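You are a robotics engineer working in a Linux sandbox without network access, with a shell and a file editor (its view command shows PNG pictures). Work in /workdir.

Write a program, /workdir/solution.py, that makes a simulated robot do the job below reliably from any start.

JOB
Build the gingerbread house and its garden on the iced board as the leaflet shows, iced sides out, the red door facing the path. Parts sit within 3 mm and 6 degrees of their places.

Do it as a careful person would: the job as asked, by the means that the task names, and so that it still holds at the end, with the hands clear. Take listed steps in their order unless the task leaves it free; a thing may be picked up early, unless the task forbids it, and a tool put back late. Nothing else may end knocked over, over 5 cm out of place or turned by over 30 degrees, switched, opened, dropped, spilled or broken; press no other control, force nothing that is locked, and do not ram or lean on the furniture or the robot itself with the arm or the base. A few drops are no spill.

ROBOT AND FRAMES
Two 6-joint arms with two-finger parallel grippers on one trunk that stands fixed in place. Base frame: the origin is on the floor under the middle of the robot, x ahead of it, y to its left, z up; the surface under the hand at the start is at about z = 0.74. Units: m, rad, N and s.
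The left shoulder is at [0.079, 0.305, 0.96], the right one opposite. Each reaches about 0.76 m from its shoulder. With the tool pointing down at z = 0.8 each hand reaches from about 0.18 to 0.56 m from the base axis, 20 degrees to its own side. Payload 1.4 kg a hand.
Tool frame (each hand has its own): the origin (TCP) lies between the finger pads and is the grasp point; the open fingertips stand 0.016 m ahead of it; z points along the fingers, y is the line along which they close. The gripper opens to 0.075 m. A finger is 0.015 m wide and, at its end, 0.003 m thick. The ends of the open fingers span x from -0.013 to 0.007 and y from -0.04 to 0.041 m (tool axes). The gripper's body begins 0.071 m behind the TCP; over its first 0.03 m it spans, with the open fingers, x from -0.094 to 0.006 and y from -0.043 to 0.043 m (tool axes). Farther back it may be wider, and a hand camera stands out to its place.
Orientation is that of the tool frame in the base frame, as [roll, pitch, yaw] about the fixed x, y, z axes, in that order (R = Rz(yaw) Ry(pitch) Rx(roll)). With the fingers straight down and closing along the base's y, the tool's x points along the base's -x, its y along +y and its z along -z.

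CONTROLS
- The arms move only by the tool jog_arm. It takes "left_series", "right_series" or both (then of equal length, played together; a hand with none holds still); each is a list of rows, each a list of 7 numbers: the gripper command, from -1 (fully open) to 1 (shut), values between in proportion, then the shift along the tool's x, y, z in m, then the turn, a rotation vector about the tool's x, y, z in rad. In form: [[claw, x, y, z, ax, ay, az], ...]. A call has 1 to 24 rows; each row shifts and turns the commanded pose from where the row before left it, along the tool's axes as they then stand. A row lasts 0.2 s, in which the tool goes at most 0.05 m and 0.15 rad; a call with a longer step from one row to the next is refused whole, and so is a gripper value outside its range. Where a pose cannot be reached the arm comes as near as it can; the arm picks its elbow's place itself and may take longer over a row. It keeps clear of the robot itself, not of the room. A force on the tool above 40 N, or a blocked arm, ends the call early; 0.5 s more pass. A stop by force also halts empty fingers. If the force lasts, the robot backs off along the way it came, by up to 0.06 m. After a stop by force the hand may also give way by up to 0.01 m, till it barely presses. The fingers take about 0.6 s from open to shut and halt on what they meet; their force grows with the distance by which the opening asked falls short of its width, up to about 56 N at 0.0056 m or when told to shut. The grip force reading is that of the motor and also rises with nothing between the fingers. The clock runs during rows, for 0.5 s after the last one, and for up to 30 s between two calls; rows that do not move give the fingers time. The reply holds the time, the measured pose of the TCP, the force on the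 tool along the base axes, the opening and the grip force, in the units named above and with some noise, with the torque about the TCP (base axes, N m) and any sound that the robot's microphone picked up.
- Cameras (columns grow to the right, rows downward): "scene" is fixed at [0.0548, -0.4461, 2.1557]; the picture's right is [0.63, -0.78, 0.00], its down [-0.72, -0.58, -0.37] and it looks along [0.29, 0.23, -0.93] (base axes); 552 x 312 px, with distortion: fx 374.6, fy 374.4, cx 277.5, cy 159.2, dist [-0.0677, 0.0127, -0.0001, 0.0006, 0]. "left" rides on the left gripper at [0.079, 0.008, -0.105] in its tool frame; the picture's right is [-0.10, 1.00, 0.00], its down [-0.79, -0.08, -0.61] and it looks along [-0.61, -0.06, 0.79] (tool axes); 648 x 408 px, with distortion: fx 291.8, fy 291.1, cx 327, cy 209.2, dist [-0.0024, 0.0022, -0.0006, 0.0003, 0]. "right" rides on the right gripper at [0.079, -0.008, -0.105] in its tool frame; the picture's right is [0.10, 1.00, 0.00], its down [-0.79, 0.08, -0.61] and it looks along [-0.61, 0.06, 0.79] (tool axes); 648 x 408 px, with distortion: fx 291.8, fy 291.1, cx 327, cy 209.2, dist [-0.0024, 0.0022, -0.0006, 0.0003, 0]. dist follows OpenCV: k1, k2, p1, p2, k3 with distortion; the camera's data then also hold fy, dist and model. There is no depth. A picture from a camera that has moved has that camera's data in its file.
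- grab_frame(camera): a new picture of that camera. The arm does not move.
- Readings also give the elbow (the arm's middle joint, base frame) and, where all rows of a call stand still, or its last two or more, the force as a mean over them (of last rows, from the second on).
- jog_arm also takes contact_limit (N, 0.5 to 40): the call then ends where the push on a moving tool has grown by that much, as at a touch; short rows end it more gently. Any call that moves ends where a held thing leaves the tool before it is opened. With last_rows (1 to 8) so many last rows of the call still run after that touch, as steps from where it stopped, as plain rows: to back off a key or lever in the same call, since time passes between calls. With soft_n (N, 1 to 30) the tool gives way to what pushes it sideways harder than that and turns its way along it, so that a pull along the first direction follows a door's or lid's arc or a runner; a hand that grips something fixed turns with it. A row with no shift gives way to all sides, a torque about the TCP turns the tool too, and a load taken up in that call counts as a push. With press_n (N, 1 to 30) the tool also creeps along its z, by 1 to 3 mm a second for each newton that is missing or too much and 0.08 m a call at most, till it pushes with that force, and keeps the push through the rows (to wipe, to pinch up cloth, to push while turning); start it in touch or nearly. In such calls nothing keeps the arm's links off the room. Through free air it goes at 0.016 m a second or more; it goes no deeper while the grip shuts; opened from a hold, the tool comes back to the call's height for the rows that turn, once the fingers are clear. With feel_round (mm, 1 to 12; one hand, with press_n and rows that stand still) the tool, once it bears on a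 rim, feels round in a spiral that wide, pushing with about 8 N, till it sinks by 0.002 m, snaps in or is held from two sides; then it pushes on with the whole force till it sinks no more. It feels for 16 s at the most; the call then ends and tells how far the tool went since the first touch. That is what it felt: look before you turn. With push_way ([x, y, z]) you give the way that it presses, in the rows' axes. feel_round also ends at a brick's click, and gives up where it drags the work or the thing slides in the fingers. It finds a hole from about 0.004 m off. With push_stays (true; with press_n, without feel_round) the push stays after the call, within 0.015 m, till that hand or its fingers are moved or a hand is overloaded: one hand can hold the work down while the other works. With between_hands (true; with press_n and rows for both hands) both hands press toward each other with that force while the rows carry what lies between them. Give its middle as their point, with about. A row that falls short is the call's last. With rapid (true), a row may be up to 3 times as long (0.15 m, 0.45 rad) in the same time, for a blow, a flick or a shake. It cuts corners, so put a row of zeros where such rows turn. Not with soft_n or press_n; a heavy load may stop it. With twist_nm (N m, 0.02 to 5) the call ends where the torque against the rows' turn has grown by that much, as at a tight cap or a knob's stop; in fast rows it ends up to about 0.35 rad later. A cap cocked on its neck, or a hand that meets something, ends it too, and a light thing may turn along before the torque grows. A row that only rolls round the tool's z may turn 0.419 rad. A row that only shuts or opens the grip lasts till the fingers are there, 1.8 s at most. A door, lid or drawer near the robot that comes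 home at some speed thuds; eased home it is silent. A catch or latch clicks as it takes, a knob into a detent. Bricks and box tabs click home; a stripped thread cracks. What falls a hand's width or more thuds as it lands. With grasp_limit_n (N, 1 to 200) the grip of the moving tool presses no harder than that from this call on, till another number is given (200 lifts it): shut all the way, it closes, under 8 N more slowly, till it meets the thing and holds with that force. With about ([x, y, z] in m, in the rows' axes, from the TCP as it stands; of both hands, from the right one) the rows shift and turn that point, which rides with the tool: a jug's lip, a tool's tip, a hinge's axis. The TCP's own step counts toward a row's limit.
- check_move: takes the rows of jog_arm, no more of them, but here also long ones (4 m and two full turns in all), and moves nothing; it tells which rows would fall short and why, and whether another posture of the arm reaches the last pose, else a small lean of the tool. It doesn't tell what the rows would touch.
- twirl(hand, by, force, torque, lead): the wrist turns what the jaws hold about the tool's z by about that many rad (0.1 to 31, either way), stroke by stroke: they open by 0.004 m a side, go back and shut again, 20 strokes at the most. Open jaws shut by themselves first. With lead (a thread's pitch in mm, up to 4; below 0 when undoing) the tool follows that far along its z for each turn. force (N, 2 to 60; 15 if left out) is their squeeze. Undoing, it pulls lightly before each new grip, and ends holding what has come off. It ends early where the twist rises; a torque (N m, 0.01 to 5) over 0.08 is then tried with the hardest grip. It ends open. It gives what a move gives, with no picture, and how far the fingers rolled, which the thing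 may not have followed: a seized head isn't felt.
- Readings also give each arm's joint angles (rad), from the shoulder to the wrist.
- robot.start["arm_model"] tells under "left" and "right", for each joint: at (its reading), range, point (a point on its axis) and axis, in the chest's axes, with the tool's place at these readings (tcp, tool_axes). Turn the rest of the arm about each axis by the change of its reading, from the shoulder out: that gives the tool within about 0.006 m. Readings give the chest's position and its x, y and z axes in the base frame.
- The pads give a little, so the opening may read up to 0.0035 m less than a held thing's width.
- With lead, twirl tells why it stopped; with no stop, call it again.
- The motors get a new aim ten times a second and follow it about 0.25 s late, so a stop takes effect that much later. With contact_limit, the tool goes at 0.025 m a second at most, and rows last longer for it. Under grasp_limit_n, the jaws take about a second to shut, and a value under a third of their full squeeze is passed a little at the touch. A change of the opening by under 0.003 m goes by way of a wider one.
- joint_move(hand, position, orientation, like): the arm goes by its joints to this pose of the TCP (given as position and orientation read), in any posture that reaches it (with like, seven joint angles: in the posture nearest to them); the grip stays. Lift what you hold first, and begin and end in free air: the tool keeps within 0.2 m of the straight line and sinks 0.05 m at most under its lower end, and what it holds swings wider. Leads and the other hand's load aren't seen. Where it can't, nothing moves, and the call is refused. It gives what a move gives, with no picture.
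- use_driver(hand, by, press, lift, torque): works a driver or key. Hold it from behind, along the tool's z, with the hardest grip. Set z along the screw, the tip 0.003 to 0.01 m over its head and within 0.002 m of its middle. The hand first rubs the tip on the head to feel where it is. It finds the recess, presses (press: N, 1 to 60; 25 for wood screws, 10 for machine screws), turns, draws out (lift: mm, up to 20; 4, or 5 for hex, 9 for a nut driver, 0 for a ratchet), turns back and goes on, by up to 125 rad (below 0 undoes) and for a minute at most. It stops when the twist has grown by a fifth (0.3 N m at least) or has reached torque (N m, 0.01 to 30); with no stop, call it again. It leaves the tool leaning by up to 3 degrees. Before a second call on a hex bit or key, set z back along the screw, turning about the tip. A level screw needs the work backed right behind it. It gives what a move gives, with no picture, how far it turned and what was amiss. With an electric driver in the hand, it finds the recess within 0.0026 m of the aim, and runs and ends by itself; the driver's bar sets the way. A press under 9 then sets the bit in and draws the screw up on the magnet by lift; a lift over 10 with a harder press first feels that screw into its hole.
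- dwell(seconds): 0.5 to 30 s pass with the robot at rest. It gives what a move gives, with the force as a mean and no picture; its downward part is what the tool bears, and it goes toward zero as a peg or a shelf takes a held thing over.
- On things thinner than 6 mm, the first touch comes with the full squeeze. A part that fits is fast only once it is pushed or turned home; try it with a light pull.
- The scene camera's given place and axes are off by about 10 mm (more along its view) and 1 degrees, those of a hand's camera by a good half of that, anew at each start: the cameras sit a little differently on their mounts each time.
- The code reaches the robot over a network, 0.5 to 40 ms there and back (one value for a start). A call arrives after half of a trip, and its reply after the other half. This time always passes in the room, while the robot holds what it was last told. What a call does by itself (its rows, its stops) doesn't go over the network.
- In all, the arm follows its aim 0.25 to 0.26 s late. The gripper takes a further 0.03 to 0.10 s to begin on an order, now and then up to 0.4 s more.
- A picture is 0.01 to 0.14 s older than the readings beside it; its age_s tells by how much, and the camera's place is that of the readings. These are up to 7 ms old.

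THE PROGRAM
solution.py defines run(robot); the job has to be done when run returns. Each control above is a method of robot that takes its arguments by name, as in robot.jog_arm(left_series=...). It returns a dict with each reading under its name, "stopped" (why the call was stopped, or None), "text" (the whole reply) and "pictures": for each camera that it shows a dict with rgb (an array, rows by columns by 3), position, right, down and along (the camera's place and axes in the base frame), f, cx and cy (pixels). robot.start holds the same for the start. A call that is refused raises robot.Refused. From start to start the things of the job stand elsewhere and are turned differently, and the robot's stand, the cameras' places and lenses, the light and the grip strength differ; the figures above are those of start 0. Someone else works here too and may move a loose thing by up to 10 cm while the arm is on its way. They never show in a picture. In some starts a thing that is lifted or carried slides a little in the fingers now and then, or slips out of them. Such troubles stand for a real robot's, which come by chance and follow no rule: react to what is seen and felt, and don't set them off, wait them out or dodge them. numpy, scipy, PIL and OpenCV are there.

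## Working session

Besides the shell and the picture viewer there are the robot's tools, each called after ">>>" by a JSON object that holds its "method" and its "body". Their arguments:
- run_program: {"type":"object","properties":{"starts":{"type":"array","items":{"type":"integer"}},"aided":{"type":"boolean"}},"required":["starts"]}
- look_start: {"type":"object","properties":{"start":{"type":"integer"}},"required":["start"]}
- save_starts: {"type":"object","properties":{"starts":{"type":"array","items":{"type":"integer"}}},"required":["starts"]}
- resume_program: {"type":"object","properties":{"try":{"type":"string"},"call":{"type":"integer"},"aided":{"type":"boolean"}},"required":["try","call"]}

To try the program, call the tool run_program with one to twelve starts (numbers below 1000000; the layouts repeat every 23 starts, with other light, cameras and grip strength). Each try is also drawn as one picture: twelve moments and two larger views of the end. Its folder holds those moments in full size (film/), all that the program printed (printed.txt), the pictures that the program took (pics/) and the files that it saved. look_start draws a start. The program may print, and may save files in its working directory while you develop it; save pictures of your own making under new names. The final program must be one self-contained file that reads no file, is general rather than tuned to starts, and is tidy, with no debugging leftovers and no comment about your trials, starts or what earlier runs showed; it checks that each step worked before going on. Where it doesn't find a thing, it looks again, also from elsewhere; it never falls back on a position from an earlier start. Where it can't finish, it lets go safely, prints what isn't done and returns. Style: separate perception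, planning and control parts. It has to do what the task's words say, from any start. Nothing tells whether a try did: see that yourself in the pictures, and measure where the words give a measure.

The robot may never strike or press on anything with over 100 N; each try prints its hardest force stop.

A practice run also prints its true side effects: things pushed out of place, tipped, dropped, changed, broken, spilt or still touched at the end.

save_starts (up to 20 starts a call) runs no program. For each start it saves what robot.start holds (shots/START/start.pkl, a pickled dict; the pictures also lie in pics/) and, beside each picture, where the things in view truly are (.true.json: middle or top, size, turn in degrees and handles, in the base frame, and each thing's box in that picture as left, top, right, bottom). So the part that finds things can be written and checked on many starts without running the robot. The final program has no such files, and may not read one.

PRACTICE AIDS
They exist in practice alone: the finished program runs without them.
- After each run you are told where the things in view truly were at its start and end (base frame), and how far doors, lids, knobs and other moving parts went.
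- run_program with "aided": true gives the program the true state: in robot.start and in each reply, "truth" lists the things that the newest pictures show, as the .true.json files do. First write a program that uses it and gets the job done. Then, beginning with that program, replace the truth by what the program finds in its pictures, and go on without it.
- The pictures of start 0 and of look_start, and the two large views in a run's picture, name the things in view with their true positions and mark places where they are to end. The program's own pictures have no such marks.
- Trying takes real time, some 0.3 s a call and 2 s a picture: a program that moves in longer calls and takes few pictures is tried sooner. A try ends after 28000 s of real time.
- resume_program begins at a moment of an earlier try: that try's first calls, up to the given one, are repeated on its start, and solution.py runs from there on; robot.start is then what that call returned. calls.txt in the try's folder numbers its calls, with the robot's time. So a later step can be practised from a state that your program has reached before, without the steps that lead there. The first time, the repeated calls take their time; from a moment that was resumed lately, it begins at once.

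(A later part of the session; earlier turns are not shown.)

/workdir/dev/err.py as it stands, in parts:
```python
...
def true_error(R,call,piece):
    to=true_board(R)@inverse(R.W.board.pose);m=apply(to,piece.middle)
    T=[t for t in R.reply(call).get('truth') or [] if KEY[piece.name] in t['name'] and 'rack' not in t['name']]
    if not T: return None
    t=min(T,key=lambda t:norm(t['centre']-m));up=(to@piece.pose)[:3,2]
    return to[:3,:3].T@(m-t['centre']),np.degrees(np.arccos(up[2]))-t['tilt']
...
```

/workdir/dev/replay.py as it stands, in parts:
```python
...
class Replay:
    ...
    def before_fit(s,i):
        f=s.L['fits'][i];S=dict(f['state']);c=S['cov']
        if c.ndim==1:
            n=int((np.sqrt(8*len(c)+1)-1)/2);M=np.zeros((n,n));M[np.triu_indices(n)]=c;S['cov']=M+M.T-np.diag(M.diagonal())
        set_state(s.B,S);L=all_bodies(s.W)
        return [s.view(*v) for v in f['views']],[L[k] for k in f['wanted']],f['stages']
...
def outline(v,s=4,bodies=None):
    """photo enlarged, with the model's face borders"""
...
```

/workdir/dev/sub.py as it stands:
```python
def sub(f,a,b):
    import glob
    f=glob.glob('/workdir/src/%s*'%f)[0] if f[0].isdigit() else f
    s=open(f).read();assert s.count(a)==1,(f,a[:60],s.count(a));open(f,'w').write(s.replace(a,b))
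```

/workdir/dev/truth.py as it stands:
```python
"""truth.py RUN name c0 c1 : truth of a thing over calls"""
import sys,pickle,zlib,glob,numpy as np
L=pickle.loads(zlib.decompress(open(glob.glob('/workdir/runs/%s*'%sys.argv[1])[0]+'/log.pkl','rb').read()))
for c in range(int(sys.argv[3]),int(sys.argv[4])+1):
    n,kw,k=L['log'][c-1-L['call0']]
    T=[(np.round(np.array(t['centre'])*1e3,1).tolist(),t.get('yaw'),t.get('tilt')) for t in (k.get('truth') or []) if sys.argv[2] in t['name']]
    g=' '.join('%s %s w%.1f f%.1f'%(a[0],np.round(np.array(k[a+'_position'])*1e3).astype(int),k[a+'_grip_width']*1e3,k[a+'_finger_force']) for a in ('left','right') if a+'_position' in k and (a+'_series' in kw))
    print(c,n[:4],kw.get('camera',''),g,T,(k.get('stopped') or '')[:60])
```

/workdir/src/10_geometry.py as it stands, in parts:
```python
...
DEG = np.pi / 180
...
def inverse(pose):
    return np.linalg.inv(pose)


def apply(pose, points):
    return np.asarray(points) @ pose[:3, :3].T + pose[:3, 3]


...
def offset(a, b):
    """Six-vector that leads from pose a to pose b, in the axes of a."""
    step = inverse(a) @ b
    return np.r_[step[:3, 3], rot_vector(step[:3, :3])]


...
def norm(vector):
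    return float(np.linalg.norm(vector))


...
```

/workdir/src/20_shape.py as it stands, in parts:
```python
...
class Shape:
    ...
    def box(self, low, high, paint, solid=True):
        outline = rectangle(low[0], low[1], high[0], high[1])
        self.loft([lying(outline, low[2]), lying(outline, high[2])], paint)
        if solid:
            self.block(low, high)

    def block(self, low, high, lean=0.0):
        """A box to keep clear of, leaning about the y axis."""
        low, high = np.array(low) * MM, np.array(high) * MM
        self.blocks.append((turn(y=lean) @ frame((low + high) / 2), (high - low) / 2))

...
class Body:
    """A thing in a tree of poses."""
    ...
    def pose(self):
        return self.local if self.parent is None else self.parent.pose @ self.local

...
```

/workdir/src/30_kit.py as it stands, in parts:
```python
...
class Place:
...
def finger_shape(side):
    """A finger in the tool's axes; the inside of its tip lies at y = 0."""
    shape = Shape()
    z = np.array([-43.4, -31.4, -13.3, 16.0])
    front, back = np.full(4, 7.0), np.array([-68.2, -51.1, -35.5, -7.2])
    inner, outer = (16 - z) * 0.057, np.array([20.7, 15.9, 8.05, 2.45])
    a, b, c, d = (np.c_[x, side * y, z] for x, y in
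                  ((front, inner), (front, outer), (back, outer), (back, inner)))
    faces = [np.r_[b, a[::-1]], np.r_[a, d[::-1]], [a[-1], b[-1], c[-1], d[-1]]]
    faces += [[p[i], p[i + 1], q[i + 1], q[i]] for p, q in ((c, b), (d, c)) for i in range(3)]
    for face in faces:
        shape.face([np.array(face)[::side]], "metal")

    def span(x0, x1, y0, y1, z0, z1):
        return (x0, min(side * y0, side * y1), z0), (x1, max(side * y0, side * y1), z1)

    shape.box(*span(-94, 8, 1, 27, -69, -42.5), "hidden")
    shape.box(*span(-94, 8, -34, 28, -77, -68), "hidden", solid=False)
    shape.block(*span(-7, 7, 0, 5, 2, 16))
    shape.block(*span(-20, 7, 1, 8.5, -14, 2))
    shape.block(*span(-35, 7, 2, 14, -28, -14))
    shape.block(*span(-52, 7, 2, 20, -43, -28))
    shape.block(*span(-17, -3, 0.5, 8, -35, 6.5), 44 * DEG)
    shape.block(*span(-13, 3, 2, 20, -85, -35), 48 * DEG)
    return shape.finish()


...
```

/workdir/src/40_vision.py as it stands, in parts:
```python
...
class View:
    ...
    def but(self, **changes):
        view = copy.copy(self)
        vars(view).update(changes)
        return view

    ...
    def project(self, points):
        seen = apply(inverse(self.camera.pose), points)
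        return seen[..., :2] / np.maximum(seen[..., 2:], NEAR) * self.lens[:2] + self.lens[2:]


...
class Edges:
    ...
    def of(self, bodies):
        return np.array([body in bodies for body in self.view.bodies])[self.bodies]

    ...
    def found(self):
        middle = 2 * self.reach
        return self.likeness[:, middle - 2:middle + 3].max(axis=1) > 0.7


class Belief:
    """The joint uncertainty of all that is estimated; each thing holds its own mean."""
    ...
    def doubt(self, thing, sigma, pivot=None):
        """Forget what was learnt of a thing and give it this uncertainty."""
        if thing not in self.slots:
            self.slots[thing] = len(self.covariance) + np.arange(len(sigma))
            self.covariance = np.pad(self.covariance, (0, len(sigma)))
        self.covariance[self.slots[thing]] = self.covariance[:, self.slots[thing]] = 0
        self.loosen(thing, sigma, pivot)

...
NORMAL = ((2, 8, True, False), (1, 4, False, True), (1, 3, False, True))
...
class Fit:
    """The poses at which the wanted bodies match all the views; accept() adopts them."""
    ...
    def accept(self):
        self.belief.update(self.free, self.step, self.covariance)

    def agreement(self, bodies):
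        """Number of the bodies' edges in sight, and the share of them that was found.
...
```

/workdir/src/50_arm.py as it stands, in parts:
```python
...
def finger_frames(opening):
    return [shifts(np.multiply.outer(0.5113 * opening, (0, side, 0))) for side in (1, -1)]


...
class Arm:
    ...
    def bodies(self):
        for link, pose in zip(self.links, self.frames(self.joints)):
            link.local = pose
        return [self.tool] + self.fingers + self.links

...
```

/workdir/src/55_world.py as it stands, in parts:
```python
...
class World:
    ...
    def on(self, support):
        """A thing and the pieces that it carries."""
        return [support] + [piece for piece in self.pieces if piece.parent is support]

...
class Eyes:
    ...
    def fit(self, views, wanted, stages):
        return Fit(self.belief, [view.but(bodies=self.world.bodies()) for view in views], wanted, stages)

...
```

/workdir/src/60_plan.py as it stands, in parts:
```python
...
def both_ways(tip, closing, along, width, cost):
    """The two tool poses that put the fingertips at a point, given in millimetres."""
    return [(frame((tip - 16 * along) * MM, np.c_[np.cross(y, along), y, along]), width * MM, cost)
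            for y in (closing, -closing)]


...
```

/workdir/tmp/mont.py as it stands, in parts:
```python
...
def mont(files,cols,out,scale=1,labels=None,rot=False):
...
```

```bash
cd /workdir; cat > tmp/c3.py <<'E'
exec(open('/workdir/dev/err.py').read().split("if __name__")[0])
R=Replay('039_start2');W=R.W
def rel(arm,p): 
    T=inverse(arm.camera.pose)@p.pose;return apply(arm.camera.local,apply(T,p.shape.middle))*1e3
def own(i,name,kind):
    V,wanted,st=R.before_fit(i);arm=W.arms[name=='r']
    p=min((p for p in W.pieces if p.name==kind),key=lambda p:norm(p.middle-arm.tool.pose[:3,3]))
    a=rel(arm,p);F=R.fit(i);b=rel(arm,p);e=true_error(R,R.L['fits'][i]['views'][0][0],p)
    V=[v for v in F.views if v.camera is arm.camera];c=None
    if V:
        W.belief.doubt(p,np.array([.006,.006,.006,.03,.03,.03]));F=Fit(W.belief,[V[0].but(bodies=W.bodies())],[p],NORMAL);F.accept();c=rel(arm,p);ag=F.agreement([p])
    print(i,R.L['fits'][i]['views'],'prior',a.round(1),'post',b.round(1),'free',None if c is None else (c.round(1),'%d/%.2f'%ag),'cam',(offset(arm.mount,arm.camera.local)*1e3).round(1),'err',(arm.tool.pose[:3,:3].T@e[0]*1e3).round(1))
for i in (56,60,64,65,66): own(i,'r','wall')
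print()
for i in (34,35,36,37,41,42): own(i,'l','wall')
print()
for i in (218,219,220,221,222,223): own(i,'l','roof')
E
python3 tmp/c3.py; python3 dev/truth.py 039_start2 "roof" 486 496 | cut -c1-200
```

```text
56 [(187, 'right'), (188, 'left')] prior [10.9 -2.1 76.6] post [11.7 -2.7 76.7] free (array([13.4, -2.6, 73.5]), '133/0.73') cam [ 3.1 -2.9  5.3 -0.8 -8.  -6.5] err [-1.8  1.8 -0.5]
60 [(192, 'right'), (193, 'left')] prior [12.1  3.3 17.3] post [12.9  3.1 19.5] free (array([15.6,  3.2, 19. ]), '229/0.72') cam [ 3.1 -2.9  5.3 -0.7 -7.9 -6.6] err [-1.6  1.8  0.6]
64 [(201, 'right')] prior [15.2  0.8 18.8] post [18.5  0.7 15.5] free (array([19.1,  0.6, 14.6]), '178/0.83') cam [ 3.1 -2.9  5.3 -0.5 -7.9 -6.6] err [0.6 1.1 0.2]
65 [(206, 'left')] prior [18.5  0.7 15.5] post [17.1  0.5 16.3] free None cam [ 3.1 -2.9  5.4 -0.6 -7.9 -6.6] err [-0.4  2.2 -1.4]
66 [(210, 'left'), (211, 'right')] prior [17.1  0.5 16.3] post [17.7  0.6 15.8] free (array([18.7,  0.5, 14.4]), '182/0.86') cam [ 3.1 -2.9  5.4 -0.7 -8.  -6.6] err [ 0.2  2.5 -1.7]

34 [(123, 'left')] prior [-36.1  -1.1 152.9] post [-32.4  -0.3 152.8] free (array([-31.2,  -0.5, 150.5]), '102/0.79') cam [ 0.2 -1.6 -4.9 -2.8 14.1 11. ] err [-0.8  1.3 -2.3]
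35 [(125, 'left')] prior [27.1 -0.4 91. ] post [29.2 -0.3 91.6] free (array([30.2, -0.2, 88.8]), '167/0.98') cam [ 0.2 -1.5 -4.9 -2.4 13.9 11. ] err [ 0.2  1.  -1.4]
36 [(128, 'left')] prior [23.9  0.3 49.1] post [23.8 -0.2 48.6] free (array([25.5, -0.1, 45.3]), '254/0.96') cam [ 0.2 -1.5 -4.8 -2.3 13.8 10.9] err [-0.1  0.4 -1.8]
37 [(136, 'right')] prior [27.4  0.8 46.4] post [24.1  0.4 48.8] free None cam [ 0.2 -1.5 -4.8 -2.3 14.  10.9] err [-0.5 -1.9  0.1]
41 [(140, 'right'), (141, 'left')] prior [24.1  0.4 48.8] post [24.2  0.5 49.1] free (array([26.3,  0.7, 46.9]), '222/0.85') cam [ 0.2 -1.5 -4.9 -2.5 14.  10.8] err [ 0.3 -0.4  0.7]
42 [(145, 'right'), (146, 'left')] prior [24.2  0.5 49.1] post [24.3  0.6 49.6] free (array([25.3,  0.7, 48. ]), '181/0.64') cam [ 0.2 -1.5 -4.9 -2.5 14.  11. ] err [-0.5 -1.   1. ]

218 [(482, 'left')] prior [ -8.3   1.7 132.7] post [ -7.9   3.  129.9] free (array([ -7.4,   3.3, 128.5]), '179/0.90') cam [ 0.2 -1.6 -4.9 -2.6 14.1 12.3] err [-0.5  1.1 -1.3]
219 [(484, 'left')] prior [ 19.3   0.8 105.3] post [ 19.9   0.4 104.5] free (array([ 20.1,   0.5, 103.6]), '206/1.00') cam [ 0.2 -1.6 -4.9 -2.6 14.1 12.3] err [-0.6  0.7 -1.4]
220 [(487, 'left')] prior [20.3 -0.9 62.3] post [20.9 -1.3 61.9] free (array([21.3, -1.2, 60.6]), '321/0.97') cam [ 0.2 -1.6 -4.8 -2.6 14.  12.3] err [-0.5  0.3 -1.4]
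221 [(495, 'right')] prior [21.3  1.  60.8] post [18.5  1.3 64.3] free None cam [ 0.2 -1.6 -4.9 -2.6 14.  12.3] err [0.1 0.5 0.4]
222 [(498, 'right')] prior [18.5  1.3 64.3] post [18.5  1.3 64.6] free None cam [ 0.2 -1.6 -4.8 -2.6 14.  12.3] err [-0.4  0.5  0.6]
223 [(502, 'right'), (503, 'left')] prior [18.5  1.3 64.6] post [18.   0.9 64.5] free (array([19.7,  1.4, 61.7]), '255/0.78') cam [ 0.2 -1.6 -4.8 -2.6 14.2 12.2] err [-0.4 -0.4  0.4]
486 jog_  l [446 378 826] w21.0 f0.1 [([461.0, 324.0, 790.0], -79.0, 0), ([489.0, 185.0, 790.0], -79.0, 0)] 
487 grab left  [([461.0, 324.0, 790.0], -79.0, 0), ([489.0, 185.0, 790.0], -79.0, 0)] 
488 jog_  l [448 377 823] w21.0 f0.0 [([461.0, 324.0, 790.0], -79.0, 0), ([489.0, 185.0, 790.0], -79.0, 0)] 
489 jog_  l [449 377 824] w21.0 f0.1 [([461.0, 324.0, 790.0], -79.0, 0), ([489.0, 185.0, 790.0], -79.0, 0)] 
490 jog_  l [449 377 826] w6.5 f4.9 [([462.0, 324.0, 790.0], -79.0, 0), ([489.0, 185.0, 790.0], -79.0, 0)] 
491 jog_  l [450 378 849] w6.5 f4.6 [([463.0, 325.0, 812.0], -78.0, 1), ([489.0, 185.0, 790.0], -79.0, 0)] 
492 jog_  l [311  52 997] w6.5 f5.1 [([298.0, 1.0, 957.0], -109.0, 9), ([489.0, 185.0, 790.0], -79.0, 0)] 
493 jog_  r [ 210  -56 1004] w13.8 f0.2 [([298.0, 1.0, 957.0], -110.0, 9), ([489.0, 185.0, 790.0], -79.0, 0)] 
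494 jog_  r [ 211  -56 1004] w75.0 f0.1 [([298.0, 1.0, 957.0], -110.0, 9), ([489.0, 185.0, 790.0], -79.0, 0)] 
495 grab right  [([298.0, 1.0, 957.0], -110.0, 9), ([489.0, 185.0, 790.0], -79.0, 0)] 
496 jog_  l [ 312   53 1000] w6.5 f5.3 [([298.0, 1.0, 960.0], -110.0, 9), ([489.0, 185.0, 790.0], -79.0, 0)] 
```

```bash
cd /workdir; cat > tmp/c4.py <<'E'
exec(open('/workdir/dev/replay.py').read())
for run in sys.argv[1:]:
    R=Replay(run);W=R.W;last=None
    for i,f in enumerate(R.L['fits']):
        if f['views']==last or len(f['views'])<2 or 1 not in f['wanted']: continue
        last=f['views'];V,wanted,st=R.before_fit(i);arm=next((a for a in W.arms if a.held),None)
        if not arm: continue
        for a in W.arms: W.belief.doubt(a.tool,np.array([.002]*3+[.01]*3))
        F=Fit(W.belief,V,W.on(W.board),NORMAL);ed=[(e.of(W.on(W.board))&e.found()).sum() for e in F.edges]
        if min(ed)<200: continue
        F.accept();wv=[v for v in V if v.camera is not arm.camera]
        base=Body('base',parent=arm.tool)
        for fg in arm.fingers: fg.parent=base
        bel=Belief();bel.doubt(base,np.array([.004]*3+[.003]*3))
        F=Fit(bel,wv,arm.fingers,NORMAL);n,fo=F.agreement(arm.fingers)
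        p=arm.held;b2=Belief();b2.doubt(p,np.array([.004]*3+[.03]*3));l0=p.local
        F2=Fit(b2,wv,[p],NORMAL);F2.accept();m1=apply(p.local,p.shape.middle);p.local=l0;b2.doubt(p,np.array([.004]*3+[.03]*3))
        F3=Fit(b2,[v for v in V if v.camera is arm.camera],[p],NORMAL);F3.accept();m2=apply(p.local,p.shape.middle)
        view=arm.tool.pose[:3,:3].T@(arm.tool.pose[:3,3]-wv[0].camera.pose[:3,3])
        print(run,i,arm.name[0],p.name,ed,'%d/%.2f'%(n,fo),'fingers',(F.step[:3]*1e3).round(1),'sd',(np.sqrt(F.covariance.diagonal()[:3])*1e3).round(1),'view',(view/norm(view)).round(1),'own-watcher',((m2-m1)*1e3).round(1))
        for fg in arm.fingers: fg.parent=arm.tool
E
ls runs/*/log.pkl | tr '\n' ' '; python3 tmp/c4.py 039_start2 039_start21 037_start13 037_start2 2>&1 | cut -c1-190 | head -70
```

```text
runs/004_start2/log.pkl runs/005_start2/log.pkl runs/006_start2/log.pkl runs/008_start2/log.pkl runs/021_start2/log.pkl runs/025_start2/log.pkl runs/026_start2/log.pkl runs/027_start2/log.pkl runs/028_start2/log.pkl runs/029_start2/log.pkl runs/030_start2/log.pkl runs/031_start2/log.pkl runs/033_start2/log.pkl runs/034_start2/log.pkl runs/035_start2/log.pkl runs/036_start2/log.pkl runs/037_start13/log.pkl runs/037_start2/log.pkl runs/038_start2/log.pkl runs/039_start2/log.pkl runs/039_start21/log.pkl 039_start2 24 l window gable [np.int64(264), np.int64(398)] 40/0.80 fingers [ 1.4 -0.8 -1.3] sd [0.9 3.6 0.3] view [ 0.2  1.  -0. ] own-watcher [ 0.1  0.1 -0.7]
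039_start2 25 l window gable [np.int64(325), np.int64(372)] 60/0.73 fingers [ 1.2 -0.9 -1.7] sd [1.4 3.7 0.5] view [0.3 1.  0. ] own-watcher [ 0.3  0.5 -0.5]
039_start2 30 l door gable [np.int64(719), np.int64(1008)] 58/0.43 fingers [ 2.   0.1 -4.6] sd [0.3 3.  0.7] view [-0.1  1.  -0.2] own-watcher [-0.6 -0.6  0.1]
039_start2 31 l door gable [np.int64(824), np.int64(906)] 70/0.57 fingers [ 1.9 -0.2 -4.5] sd [0.3 3.1 0.5] view [ 0.   1.  -0.1] own-watcher [-0.1 -0.8 -0.1]
039_start2 32 l door gable [np.int64(905), np.int64(900)] 69/0.61 fingers [ 1.9  0.5 -4.4] sd [0.4 3.  0.4] view [ 0.1  1.  -0.1] own-watcher [-0.3 -0.2 -0.2]
039_start2 46 r wall [np.int64(420), np.int64(721)] 53/0.70 fingers [-0.6 -1.1 -0.7] sd [1.1 1.6 3.5] view [-0.3 -0.4  0.9] own-watcher [ 0.9  0.8 -1.6]
039_start2 47 r wall [np.int64(1306), np.int64(480)] 11/0.64 fingers [0.3 0.  0. ] sd [0.8 1.7 3.7] view [-0.2 -0.4  0.9] own-watcher [0.2 0.1 0.8]
039_start2 228 r roof [np.int64(993), np.int64(671)] 94/0.67 fingers [-1.   0.8 -3.5] sd [1.4 1.9 1.1] view [-0.5 -0.7 -0.4] own-watcher [ 1.6 -1.2 -1.5]
039_start2 229 r roof [np.int64(1047), np.int64(620)] 102/0.66 fingers [-0.2 -0.2 -2.2] sd [1.6 2.7 1.5] view [-0.5 -0.8 -0.4] own-watcher [ 0.9 -1.8 -1.6]
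039_start2 230 r roof [np.int64(986), np.int64(646)] 84/0.71 fingers [-0.3 -0.8 -3.9] sd [1.3 2.2 1. ] view [-0.5 -0.8 -0.4] own-watcher [ 0.2 -0.3 -0.9]
039_start2 245 r roof [np.int64(1096), np.int64(1637)] 86/0.58 fingers [ 1.1 -0.7 -2.9] sd [2.1 1.6 1.4] view [ 0.7 -0.6  0.4] own-watcher [-0.5  2.4 -1.1]
039_start2 246 r roof [np.int64(986), np.int64(1638)] 51/0.92 fingers [ 2.5 -1.  -1.7] sd [2.8 1.6 1.9] view [ 0.8 -0.5  0.4] own-watcher [-0.8  1.2 -2.9]
039_start2 247 r roof [np.int64(1001), np.int64(1582)] 22/0.59 fingers [-1.5  0.3  1.9] sd [2.8 1.5 2.6] view [ 0.8 -0.4  0.5] own-watcher [-1.2 -0.2  0.6]
039_start2 248 r roof [np.int64(990), np.int64(1544)] 23/0.61 fingers [-0.4 -0.1  0.4] sd [2.7 1.5 2.7] view [ 0.8 -0.4  0.5] own-watcher [-0.9  0.3  0.8]
039_start2 249 r roof [np.int64(1006), np.int64(1523)] 20/0.40 fingers [-1.1  0.1  1.2] sd [2.8 1.4 2.7] view [ 0.8 -0.4  0.5] own-watcher [-1.   0.5  1.3]
039_start21 13 l window gable [np.int64(676), np.int64(507)] 117/0.80 fingers [ 1.8 -1.2 -5.2] sd [0.6 3.2 0.4] view [-0.2 -1.  -0.2] own-watcher [-0.4  0.5 -0.4]
039_start21 14 l window gable [np.int64(774), np.int64(473)] 145/0.93 fingers [ 1.7 -1.6 -5.9] sd [1.  3.6 0.3] view [-0.3 -0.9 -0.1] own-watcher [-0.9  0.2 -0. ]
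039_start21 15 l window gable [np.int64(719), np.int64(279)] 141/0.90 fingers [ 1.2 -2.1 -5.3] sd [1.2 3.4 0.4] view [-0.4 -0.9 -0. ] own-watcher [-0.8  0.1 -0.1]
039_start21 37 r door gable [np.int64(585), np.int64(892)] 30/0.70 fingers [1.2 0.  1.2] sd [0.4 4.  2.7] view [-0.1 -1.   0. ] own-watcher [-0.6 -0.8  0.1]
039_start21 38 r door gable [np.int64(766), np.int64(768)] 48/0.88 fingers [ 1.3 -0.4  0.3] sd [0.2 3.5 0.7] view [ 0.  -1.   0.1] own-watcher [-0.3  0.6  0.3]
039_start21 39 r door gable [np.int64(781), np.int64(737)] 50/0.88 fingers [ 1.2 -0.7 -2.2] sd [0.4 3.7 1.1] view [ 0.  -1.   0.1] own-watcher [-0.4 -0.1  0.4]
039_start21 40 r door gable [np.int64(830), np.int64(794)] 53/0.87 fingers [ 1.3 -1.6 -1.5] sd [0.5 2.9 0.9] view [ 0.1 -1.   0.2] own-watcher [ 0.1 -0.7 -0.2]
039_start21 45 r wall [np.int64(566), np.int64(757)] 27/1.00 fingers [ 0.5 -1.7 -0.9] sd [1.4 2.4 2.9] view [-0.4 -0.6  0.7] own-watcher [-0.6 -0.3  0.9]
039_start21 46 r wall [np.int64(1283), np.int64(674)] 18/0.89 fingers [ 1.1 -1.  -0.2] sd [1.3 2.3 3.1] view [-0.3 -0.6  0.8] own-watcher [-0.6  0.9  0.8]
039_start21 50 r wall [np.int64(1569), np.int64(608)] 15/0.80 fingers [ 1.  -0.1  0.3] sd [1.1 2.3 3.2] view [-0.2 -0.6  0.8] own-watcher [ 0.  -0.5 -0.4]
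037_start13 12 r cane [np.int64(431), np.int64(715)] 56/0.88 fingers [ 1.8  0.2 -3.3] sd [2.5 1.9 1.5] view [ 0.7 -0.5 -0.5] own-watcher [-0.9  0.1  0.7]
037_start13 13 r cane [np.int64(561), np.int64(704)] 70/0.86 fingers [ 1.   0.7 -2.4] sd [2.1 1.5 1.3] view [ 0.7 -0.5 -0.5] own-watcher [-0.7 -0.2  0.2]
037_start13 14 r cane [np.int64(645), np.int64(709)] 103/0.72 fingers [ 0.9  0.7 -2.4] sd [2.3 1.6 1.2] view [ 0.7 -0.5 -0.5] own-watcher [-0.5 -0.1  0.4]
037_start13 15 r cane [np.int64(624), np.int64(712)] 112/0.80 fingers [ 0.6  0.9 -2.3] sd [2.1 1.6 1.1] view [ 0.7 -0.6 -0.5] own-watcher [-0.8 -0.   0. ]
037_start13 16 r cane [np.int64(755), np.int64(710)] 134/0.71 fingers [ 1.4  0.4 -2.8] sd [2.2 1.6 1.1] view [ 0.7 -0.5 -0.4] own-watcher [-0.2 -0.2 -0.1]
037_start13 20 r cane [np.int64(768), np.int64(903)] 70/0.93 fingers [ 2.1 -2.4 -4.4] sd [0.2 3.1 0.3] view [ 0.  -1.  -0.1] own-watcher [-0.3  0.5  0.4]
037_start13 21 r cane [np.int64(765), np.int64(857)] 73/0.92 fingers [ 2.1 -2.6 -4.2] sd [0.3 3.  0.3] view [ 0.  -1.  -0.1] own-watcher [-0.5  0.8  0.9]
037_start13 22 r cane [np.int64(790), np.int64(884)] 73/0.93 fingers [ 1.9 -2.4 -4. ] sd [0.2 3.1 0.3] view [ 0. -1. -0.] own-watcher [-0.3  0.4  0.1]
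037_start13 23 r cane [np.int64(791), np.int64(948)] 71/0.93 fingers [ 2.1 -2.7 -3.9] sd [0.2 3.2 0.3] view [ 0. -1. -0.] own-watcher [-0.3 -0.   0. ]
037_start13 24 r cane [np.int64(795), np.int64(1063)] 72/0.94 fingers [ 1.8 -2.2 -4. ] sd [0.2 3.3 0.4] view [ 0. -1. -0.] own-watcher [-0.1  0.1 -0. ]
037_start13 25 r cane [np.int64(737), np.int64(920)] 78/0.94 fingers [ 1.7 -1.2 -4.3] sd [0.3 3.6 0.5] view [ 0. -1.  0.] own-watcher [ 0.1  0.6 -0.1]
037_start13 29 r tall tree [np.int64(528), np.int64(1019)] 55/0.84 fingers [ 0.7  0.6 -5. ] sd [0.2 3.6 0.3] view [-0.  -1.  -0.1] own-watcher [ 2.2 -0.1 -7.1]
037_start2 12 r cane [np.int64(447), np.int64(629)] 100/0.91 fingers [ 1.5 -4.4 -3.3] sd [0.4 1.8 0.4] view [ 0.2 -1.  -0.2] own-watcher [ 0.   2.1 -1.3]
037_start2 13 r cane [np.int64(545), np.int64(660)] 100/0.92 fingers [ 2.  -4.9 -2.9] sd [0.4 1.8 0.4] view [ 0.2 -1.  -0.2] own-watcher [-0.   1.8 -1.5]
037_start2 14 r cane [np.int64(757), np.int64(663)] 102/0.92 fingers [ 2.7 -6.9 -3. ] sd [0.6 2.2 0.3] view [ 0.2 -1.  -0.1] own-watcher [-0.1  2.3 -1.5]
037_start2 25 r tall tree [np.int64(600), np.int64(650)] 114/0.96 fingers [ 2.7 -5.  -4.9] sd [0.5 1.8 0.3] view [ 0.3 -1.  -0.1] own-watcher [-2.7  6.4  0.5]
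037_start2 26 r tall tree [np.int64(604), np.int64(664)] 105/0.98 fingers [ 3.1 -6.7 -4.6] sd [0.7 2.2 0.3] view [ 0.3 -1.  -0.1] own-watcher [-2.6  6.4  0. ]
037_start2 27 r tall tree [np.int64(635), np.int64(668)] 83/0.93 fingers [ 2.2 -4.3 -3.9] sd [0.7 2.  0.3] view [ 0.3 -1.  -0. ] own-watcher [-2.3  3.8 -0.6]
037_start2 31 r small tree [np.int64(749), np.int64(1071)] 90/0.86 fingers [-0.   0.8 -3.9] sd [1.9 3.3 0.4] view [-0.5  0.9 -0.1] own-watcher [ 2.3 -2.5 -1. ]
037_start2 32 r small tree [np.int64(799), np.int64(1083)] 91/0.89 fingers [-0.   1.2 -3.7] sd [1.8 3.3 0.3] view [-0.5  0.9 -0.1] own-watcher [ 2.3 -2.6 -0.9]
037_start2 33 r small tree [np.int64(771), np.int64(1066)] 95/0.81 fingers [-0.3  1.4 -3.4] sd [1.9 3.4 0.5] view [-0.5  0.9 -0. ] own-watcher [ 1.7 -1.3 -1.8]
037_start2 46 r fence [np.int64(972), np.int64(1409)] 84/0.87 fingers [-0.2  0.3 -3. ] sd [2.8 1.9 1.3] view [-0.8  0.5 -0.4] own-watcher [ 0.8 -0.3  0.8]
037_start2 47 r fence [np.int64(963), np.int64(1390)] 85/0.86 fingers [-0.6  0.4 -2.7] sd [2.8 1.9 1.2] view [-0.8  0.5 -0.4] own-watcher [ 1.1 -0.4  0.7]
037_start2 48 r fence [np.int64(957), np.int64(1357)] 101/0.79 fingers [-0.6  0.4 -2.5] sd [2.6 1.8 1. ] view [-0.8  0.5 -0.3] own-watcher [1.4 0.  0.1]
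```

```bash
cd /workdir; cat > tmp/c5.py <<'E'
exec(open('/workdir/dev/replay.py').read())
ims=[]
for run,i in (('039_start2',31),('039_start21',14),('037_start13',21),('039_start2',221)):
    R=Replay(run);W=R.W;V,wanted,st=R.before_fit(i);arm=next((a for a in W.arms if a.held),None)
    if len(V)>1:
        for a in W.arms: W.belief.doubt(a.tool,np.array([.002]*3+[.01]*3))
        Fit(W.belief,V,W.on(W.board),NORMAL).accept()
    else: Fit(W.belief,V,wanted,NORMAL).accept()
    v=[v for v in V if v.camera is not arm.camera][0].but(bodies=W.bodies())
    c=v.project(apply(arm.tool.pose,(-10,0,-15)*np.array(1e-3)));I=outline(v,4);c=(np.array(v.size)-c)*4
    I=cv2.copyMakeBorder(I,400,400,400,400,cv2.BORDER_CONSTANT);x,y=(c+400).astype(int)
    ims.append((np.clip((I[y-240:y+240,x-320:x+320]/255.)**.6*255,0,255)).astype(np.uint8))
mont(ims,2,'tmp/a.png')
E
python3 tmp/c5.py
```

```text
(no output)
```

View /workdir/tmp/a.png

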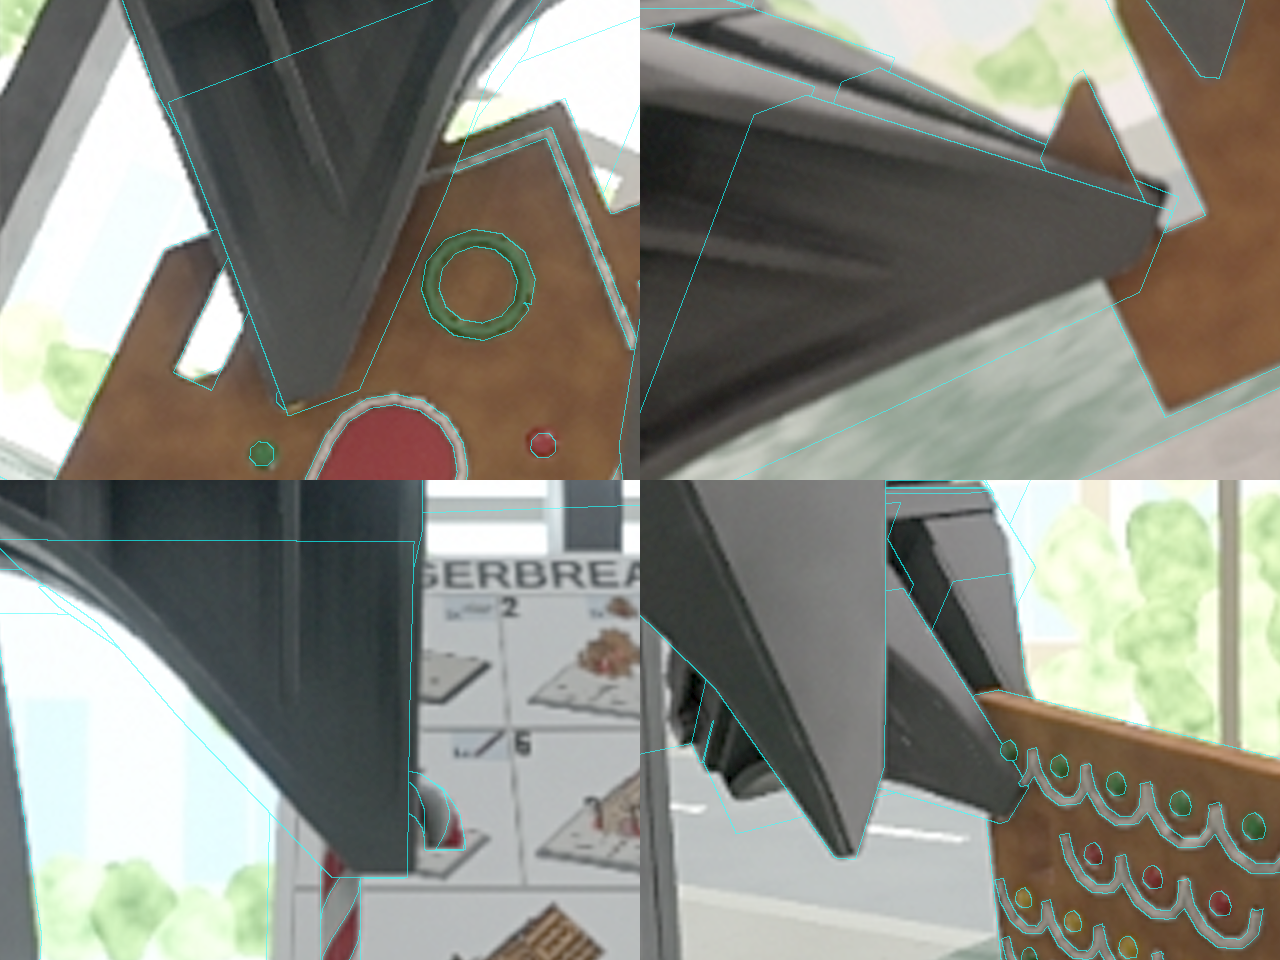

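```bash
cd /workdir; cat > tmp/c6.py <<'E'
exec(open('/workdir/dev/replay.py').read())
out=[]
for run in sys.argv[1:]:
    R=Replay(run);W=R.W;last=None
    for i,f in enumerate(R.L['fits']):
        if f['views']==last or len(f['views'])<2 or 1 not in f['wanted']: continue
        last=f['views'];V,wanted,st=R.before_fit(i);arm=next((a for a in W.arms if a.held),None)
        if not arm: continue
        wv=[v for v in V if v.camera is not arm.camera][0]
        view=arm.tool.pose[:3,:3].T@(arm.tool.pose[:3,3]-wv.camera.pose[:3,3]);view/=norm(view)
        if abs(view[1])<0.93: continue
        for a in W.arms: W.belief.doubt(a.tool,np.array([.002]*3+[.01]*3))
        F=Fit(W.belief,V,W.on(W.board),NORMAL);ed=[(e.of(W.on(W.board))&e.found()).sum() for e in F.edges]
        if min(ed)<300: continue
        F.accept();fg=arm.fingers[int(view[1]>0)];sd=1 if view[1]<0 else -1
        x,z=np.meshgrid(np.arange(-80,20,.2),np.arange(-50,25,.2));y=sd*np.interp(z,[-43.4,-31.4,-13.3,16],[20.7,15.9,8.05,2.45])*0.6
        pix=wv.project(apply(fg.pose,np.stack([x,y,z],-1)*1e-3)).astype(np.float32)
        I=cv2.remap(np.clip(wv.photo,0,255),pix,None,cv2.INTER_CUBIC)
        I=(np.clip(I/255,0,1)**.6*255).astype(np.uint8)[:,:,::-1].copy()
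        P=np.array([(7,-43.4),(7,16),(-7.2,16),(-35.5,-13.3),(-51.1,-31.4),(-68.2,-43.4)])
        cv2.polylines(I,[np.rint((P+(80,50))*5).astype(np.int32)],False,(255,255,0),1)
        for gx in range(-80,20,10):
            for gz in range(-50,25,10): cv2.circle(I,((gx+80)*5,(gz+50)*5),1,(0,0,255),-1)
        out.append((run,i,arm.name,I))
seen={};ims=[];lab=[]
for run,i,n,I in out:
    k=(run,n,i//6)
    if k not in seen: seen[k]=1;ims.append(I);lab.append('%s %d %s'%(run[4:],i,n[0]))
print(lab);mont(ims[:9],3,'tmp/a.png',1,lab[:9])
E
python3 tmp/c6.py 039_start2 039_start21 037_start13 037_start2
```

```text
['start2 25 l', 'start2 30 l', 'start21 13 l', 'start21 37 r', 'start13 20 r', 'start13 24 r', 'start2 12 r', 'start2 25 r']
```

View /workdir/tmp/a.png

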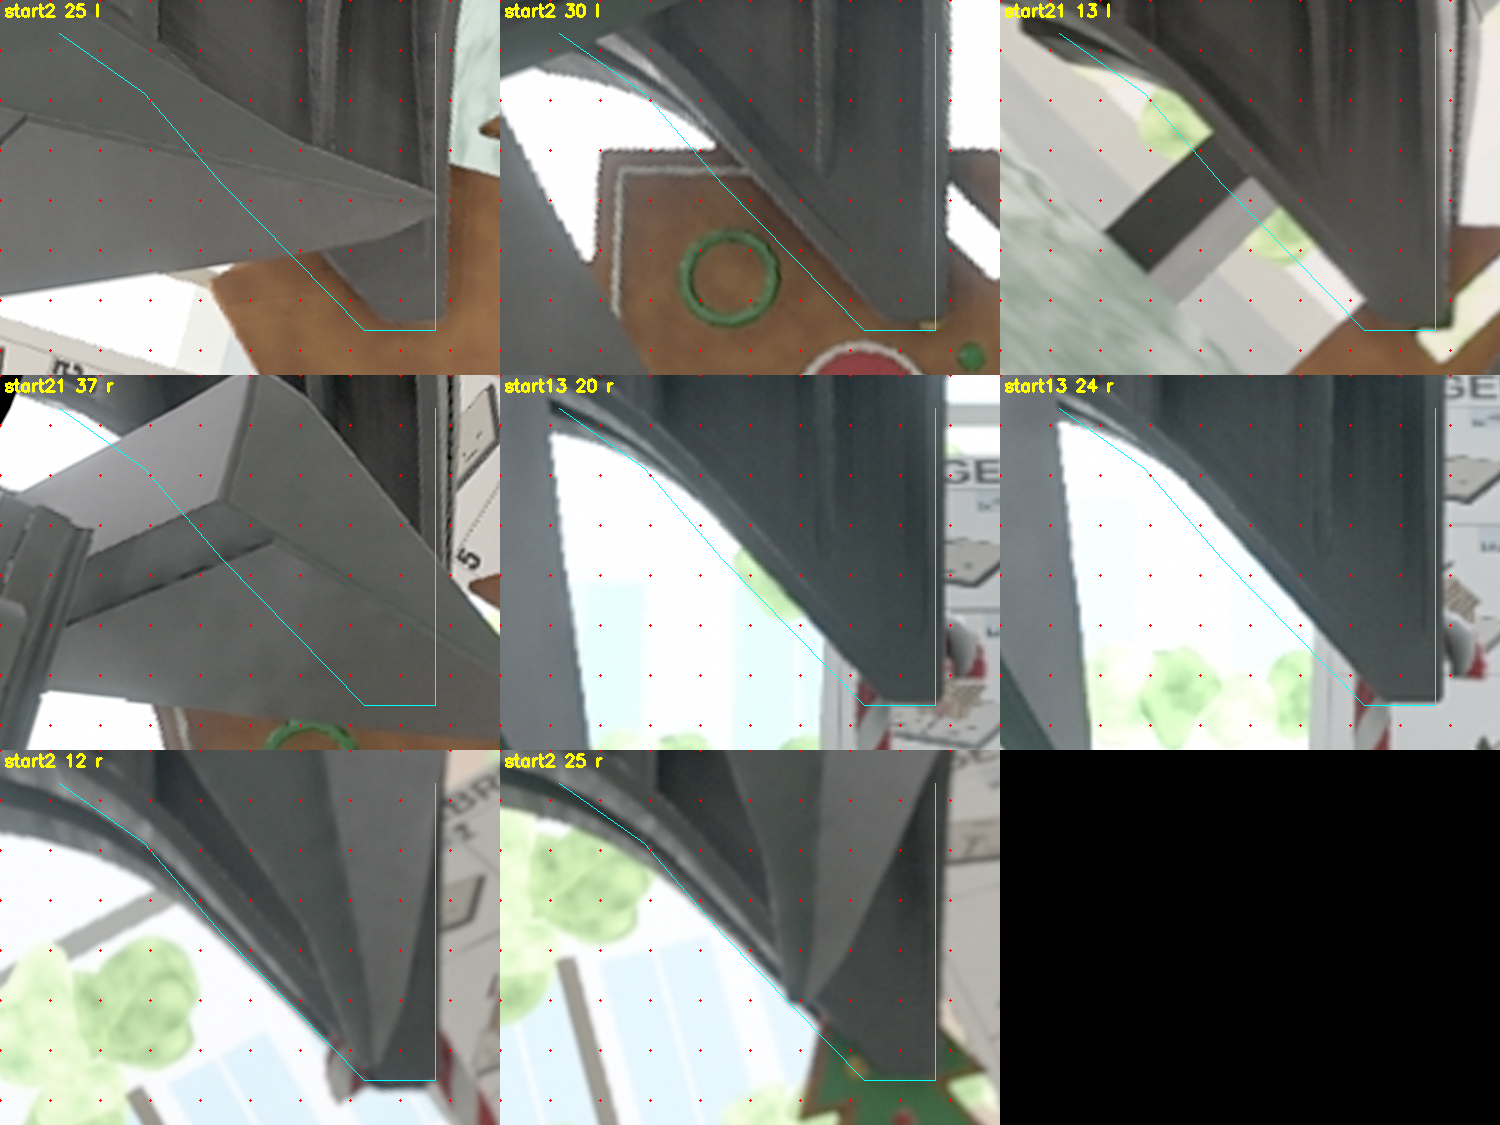

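```bash
cd /workdir; python3 - <<'E'
exec(open('dev/sub.py').read())
sub('30','''    z = np.array([-43.4, -31.4, -13.3, 16.0])
    front, back = np.full(4, 7.0), np.array([-68.2, -51.1, -35.5, -7.2])
    inner, outer = (16 - z) * 0.057, np.array([20.7, 15.9, 8.05, 2.45])''','''    z = np.array([-44.6, -32.9, -15.1, 13.8])
    front, back = np.full(4, 8.5), np.array([-65.2, -48.4, -33.1, -5.2])
    inner, outer = (z[-1] - z) * 0.057, np.array([20.3, 15.6, 7.9, 2.4])''')
sub('30','''    shape.box(*span(-94, 8, 1, 27, -69, -42.5), "hidden")
    shape.box(*span(-94, 8, -34, 28, -77, -68), "hidden", solid=False)
    shape.block(*span(-7, 7, 0, 5, 2, 16))
    shape.block(*span(-20, 7, 1, 8.5, -14, 2))
    shape.block(*span(-35, 7, 2, 14, -28, -14))
    shape.block(*span(-52, 7, 2, 20, -43, -28))
    shape.block(*span(-17, -3, 0.5, 8, -35, 6.5), 44 * DEG)
    shape.block(*span(-13, 3, 2, 20, -85, -35), 48 * DEG)''','''    shape.box(*span(-92, 9.5, 1, 26.5, -70, -43.7), "hidden")
    shape.box(*span(-92, 9.5, -33.5, 27.5, -77.5, -69), "hidden", solid=False)
    shape.block(*span(-6, 8.5, 0, 5, 2, 15.5))
    shape.block(*span(-17, 8.5, 1, 8.5, -14, 2))
    shape.block(*span(-32, 8.5, 2, 14, -28, -14))
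    shape.block(*span(-48, 8.5, 2, 20, -44, -28))
    shape.block(*span(-15, -1, 0.5, 8, -35, 6.5), 44 * DEG)
    shape.block(*span(-11, 5, 2, 20, -85, -35), 48 * DEG)''')
sub('50','0.5113 * opening','0.5 * opening')
sub('60','(tip - 16 * along)','(tip - 14.5 * along)')
E
python3 tmp/c4.py 039_start2 039_start21 037_start13 2>&1 | sed 's/np.int64//g' | awk 'NR%2==0' | cut -c1-170 | head -30; sed -i 's/^for i in (56.*//' tmp/c3.py; python3 tmp/c3.py | cut -c1-150
```

```text
039_start2 25 l window gable [(325), (372)] 63/0.73 fingers [-0.2 -0.5  0.5] sd [1.3 3.5 0.4] view [0.3 1.  0. ] own-watcher [ 0.2  0.5 -0.5]
039_start2 31 l door gable [(825), (904)] 69/0.55 fingers [ 0.3 -0.5 -1.9] sd [0.3 3.1 0.5] view [ 0.   1.  -0.1] own-watcher [-0.1 -0.8 -0.2]
039_start2 46 r wall [(420), (721)] 57/0.74 fingers [-1.5 -0.  -0.5] sd [1.1 1.6 3.5] view [-0.3 -0.4  0.9] own-watcher [ 0.9  0.8 -1.5]
039_start2 228 r roof [(956), (670)] 100/0.65 fingers [-2.6  0.5 -0.9] sd [1.5 2.  1.1] view [-0.5 -0.7 -0.4] own-watcher [ 1.6 -1.2 -1.4]
039_start2 230 r roof [(987), (645)] 86/0.72 fingers [-1.3  0.1 -1.2] sd [1.3 2.2 1. ] view [-0.5 -0.8 -0.4] own-watcher [ 0.2 -0.3 -0.9]
039_start2 246 r roof [(982), (1638)] 49/0.94 fingers [ 0.9 -1.1  0.9] sd [2.6 1.5 1.8] view [ 0.8 -0.5  0.4] own-watcher [-0.7  1.1 -2.4]
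039_start2 248 r roof [(1000), (1548)] 26/0.88 fingers [-1.2  0.   0.6] sd [2.9 1.5 2.1] view [ 0.8 -0.4  0.5] own-watcher [-0.9  0.4  0.6]
039_start21 13 l window gable [(680), (507)] 109/0.80 fingers [ 0.3 -0.9 -2.5] sd [0.6 3.3 0.4] view [-0.2 -1.  -0.2] own-watcher [-0.4  0.5 -0.5]
039_start21 15 l window gable [(718), (295)] 141/0.90 fingers [-0.  -1.3 -2.7] sd [1.2 3.4 0.4] view [-0.4 -0.9 -0. ] own-watcher [-0.7  0.2 -0.1]
039_start21 38 r door gable [(764), (773)] 46/0.89 fingers [-0.3  0.2  2.4] sd [0.2 3.6 0.8] view [ 0.  -1.   0.1] own-watcher [-0.3  0.6  0.3]
039_start21 40 r door gable [(831), (790)] 53/0.89 fingers [-0.3 -0.5  0.7] sd [0.4 2.8 0.9] view [ 0.1 -1.   0.2] own-watcher [ 0.1 -0.7 -0.2]
039_start21 46 r wall [(1290), (673)] 20/0.90 fingers [0.2 0.2 0.3] sd [1.2 2.3 3.1] view [-0.3 -0.6  0.8] own-watcher [-0.5  0.8  0.5]
037_start13 12 r cane [(430), (716)] 52/0.94 fingers [ 1.1 -0.4 -1.3] sd [2.2 1.7 1.4] view [ 0.7 -0.5 -0.5] own-watcher [-0.7 -0.   0.8]
037_start13 14 r cane [(645), (713)] 82/0.80 fingers [ 0.7 -0.2 -0.9] sd [2.  1.4 1.1] view [ 0.7 -0.5 -0.5] own-watcher [-0.9  0.1  0.4]
037_start13 16 r cane [(763), (718)] 120/0.82 fingers [ 0.5  0.  -0.7] sd [1.9 1.4 0.9] view [ 0.7 -0.5 -0.4] own-watcher [-0.2 -0.3 -0.2]
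037_start13 21 r cane [(766), (856)] 73/0.92 fingers [ 0.5 -1.4 -1.8] sd [0.2 2.9 0.3] view [ 0.  -1.  -0.1] own-watcher [-0.5  1.5  0.9]
037_start13 23 r cane [(785), (924)] 69/0.93 fingers [ 0.6 -1.7 -1.5] sd [0.2 3.1 0.3] view [ 0. -1. -0.] own-watcher [-0.3  0.5 -0.1]
037_start13 25 r cane [(733), (916)] 73/0.93 fingers [ 0.1 -1.  -1.6] sd [0.3 3.5 0.5] view [ 0. -1.  0.] own-watcher [ 0.2  0.8 -0.3]

34 [(123, 'left')] prior [-36.1  -1.1 152.9] post [-32.4  -0.3 152.7] free (array([-31.4,  -0.5, 151.8]), '101/0.78') cam [ 0.2 -1.6 -4.9 -2.8 14.1 11
35 [(125, 'left')] prior [27.1 -0.4 91. ] post [29.2 -0.3 91.6] free (array([30.3, -0.2, 88.8]), '168/0.98') cam [ 0.2 -1.5 -4.9 -2.4 13.9 11. ] err [
36 [(128, 'left')] prior [23.9  0.3 49.1] post [23.8 -0.2 48.6] free (array([25.5, -0.1, 45.3]), '256/0.97') cam [ 0.2 -1.5 -4.8 -2.3 13.8 10.9] err [
37 [(136, 'right')] prior [27.4  0.8 46.4] post [25.2  0.6 47.5] free None cam [ 0.2 -1.5 -4.8 -2.3 13.9 10.9] err [ 0.  -1.7 -0.7]
41 [(140, 'right'), (141, 'left')] prior [24.1  0.4 48.8] post [24.8  0.4 49.1] free (array([26.3,  0.7, 46.9]), '224/0.85') cam [ 0.1 -1.5 -4.9 -2.4 
42 [(145, 'right'), (146, 'left')] prior [24.2  0.5 49.1] post [24.7  0.6 48.9] free (array([26.1,  0.7, 47.2]), '190/0.62') cam [ 0.2 -1.5 -4.9 -2.3 

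218 [(482, 'left')] prior [ -8.3   1.7 132.7] post [ -7.9   3.  129.9] free (array([ -7.4,   3.3, 128.4]), '177/0.91') cam [ 0.2 -1.6 -4.9 -2.6 14.1 1
219 [(484, 'left')] prior [ 19.3   0.8 105.3] post [ 19.9   0.4 104.5] free (array([ 20.1,   0.5, 103.6]), '214/1.00') cam [ 0.2 -1.6 -4.9 -2.6 14.1 1
220 [(487, 'left')] prior [20.3 -0.9 62.3] post [20.9 -1.3 61.9] free (array([21.4, -1.2, 60.6]), '323/0.97') cam [ 0.2 -1.6 -4.8 -2.6 14.  12.3] err 
221 [(495, 'right')] prior [21.3  1.  60.8] post [19.6  1.1 62.7] free None cam [ 0.2 -1.6 -4.9 -2.6 14.  12.3] err [ 0.6  0.4 -0.7]
222 [(498, 'right')] prior [18.5  1.3 64.3] post [19.4  1.1 64.1] free None cam [ 0.2 -1.6 -4.9 -2.6 14.  12.3] err [0.2 0.5 0.3]
223 [(502, 'right'), (503, 'left')] prior [18.5  1.3 64.6] post [18.9  1.  63.7] free (array([19.7,  1.2, 61.8]), '249/0.78') cam [ 0.2 -1.6 -4.9 -2.6
```

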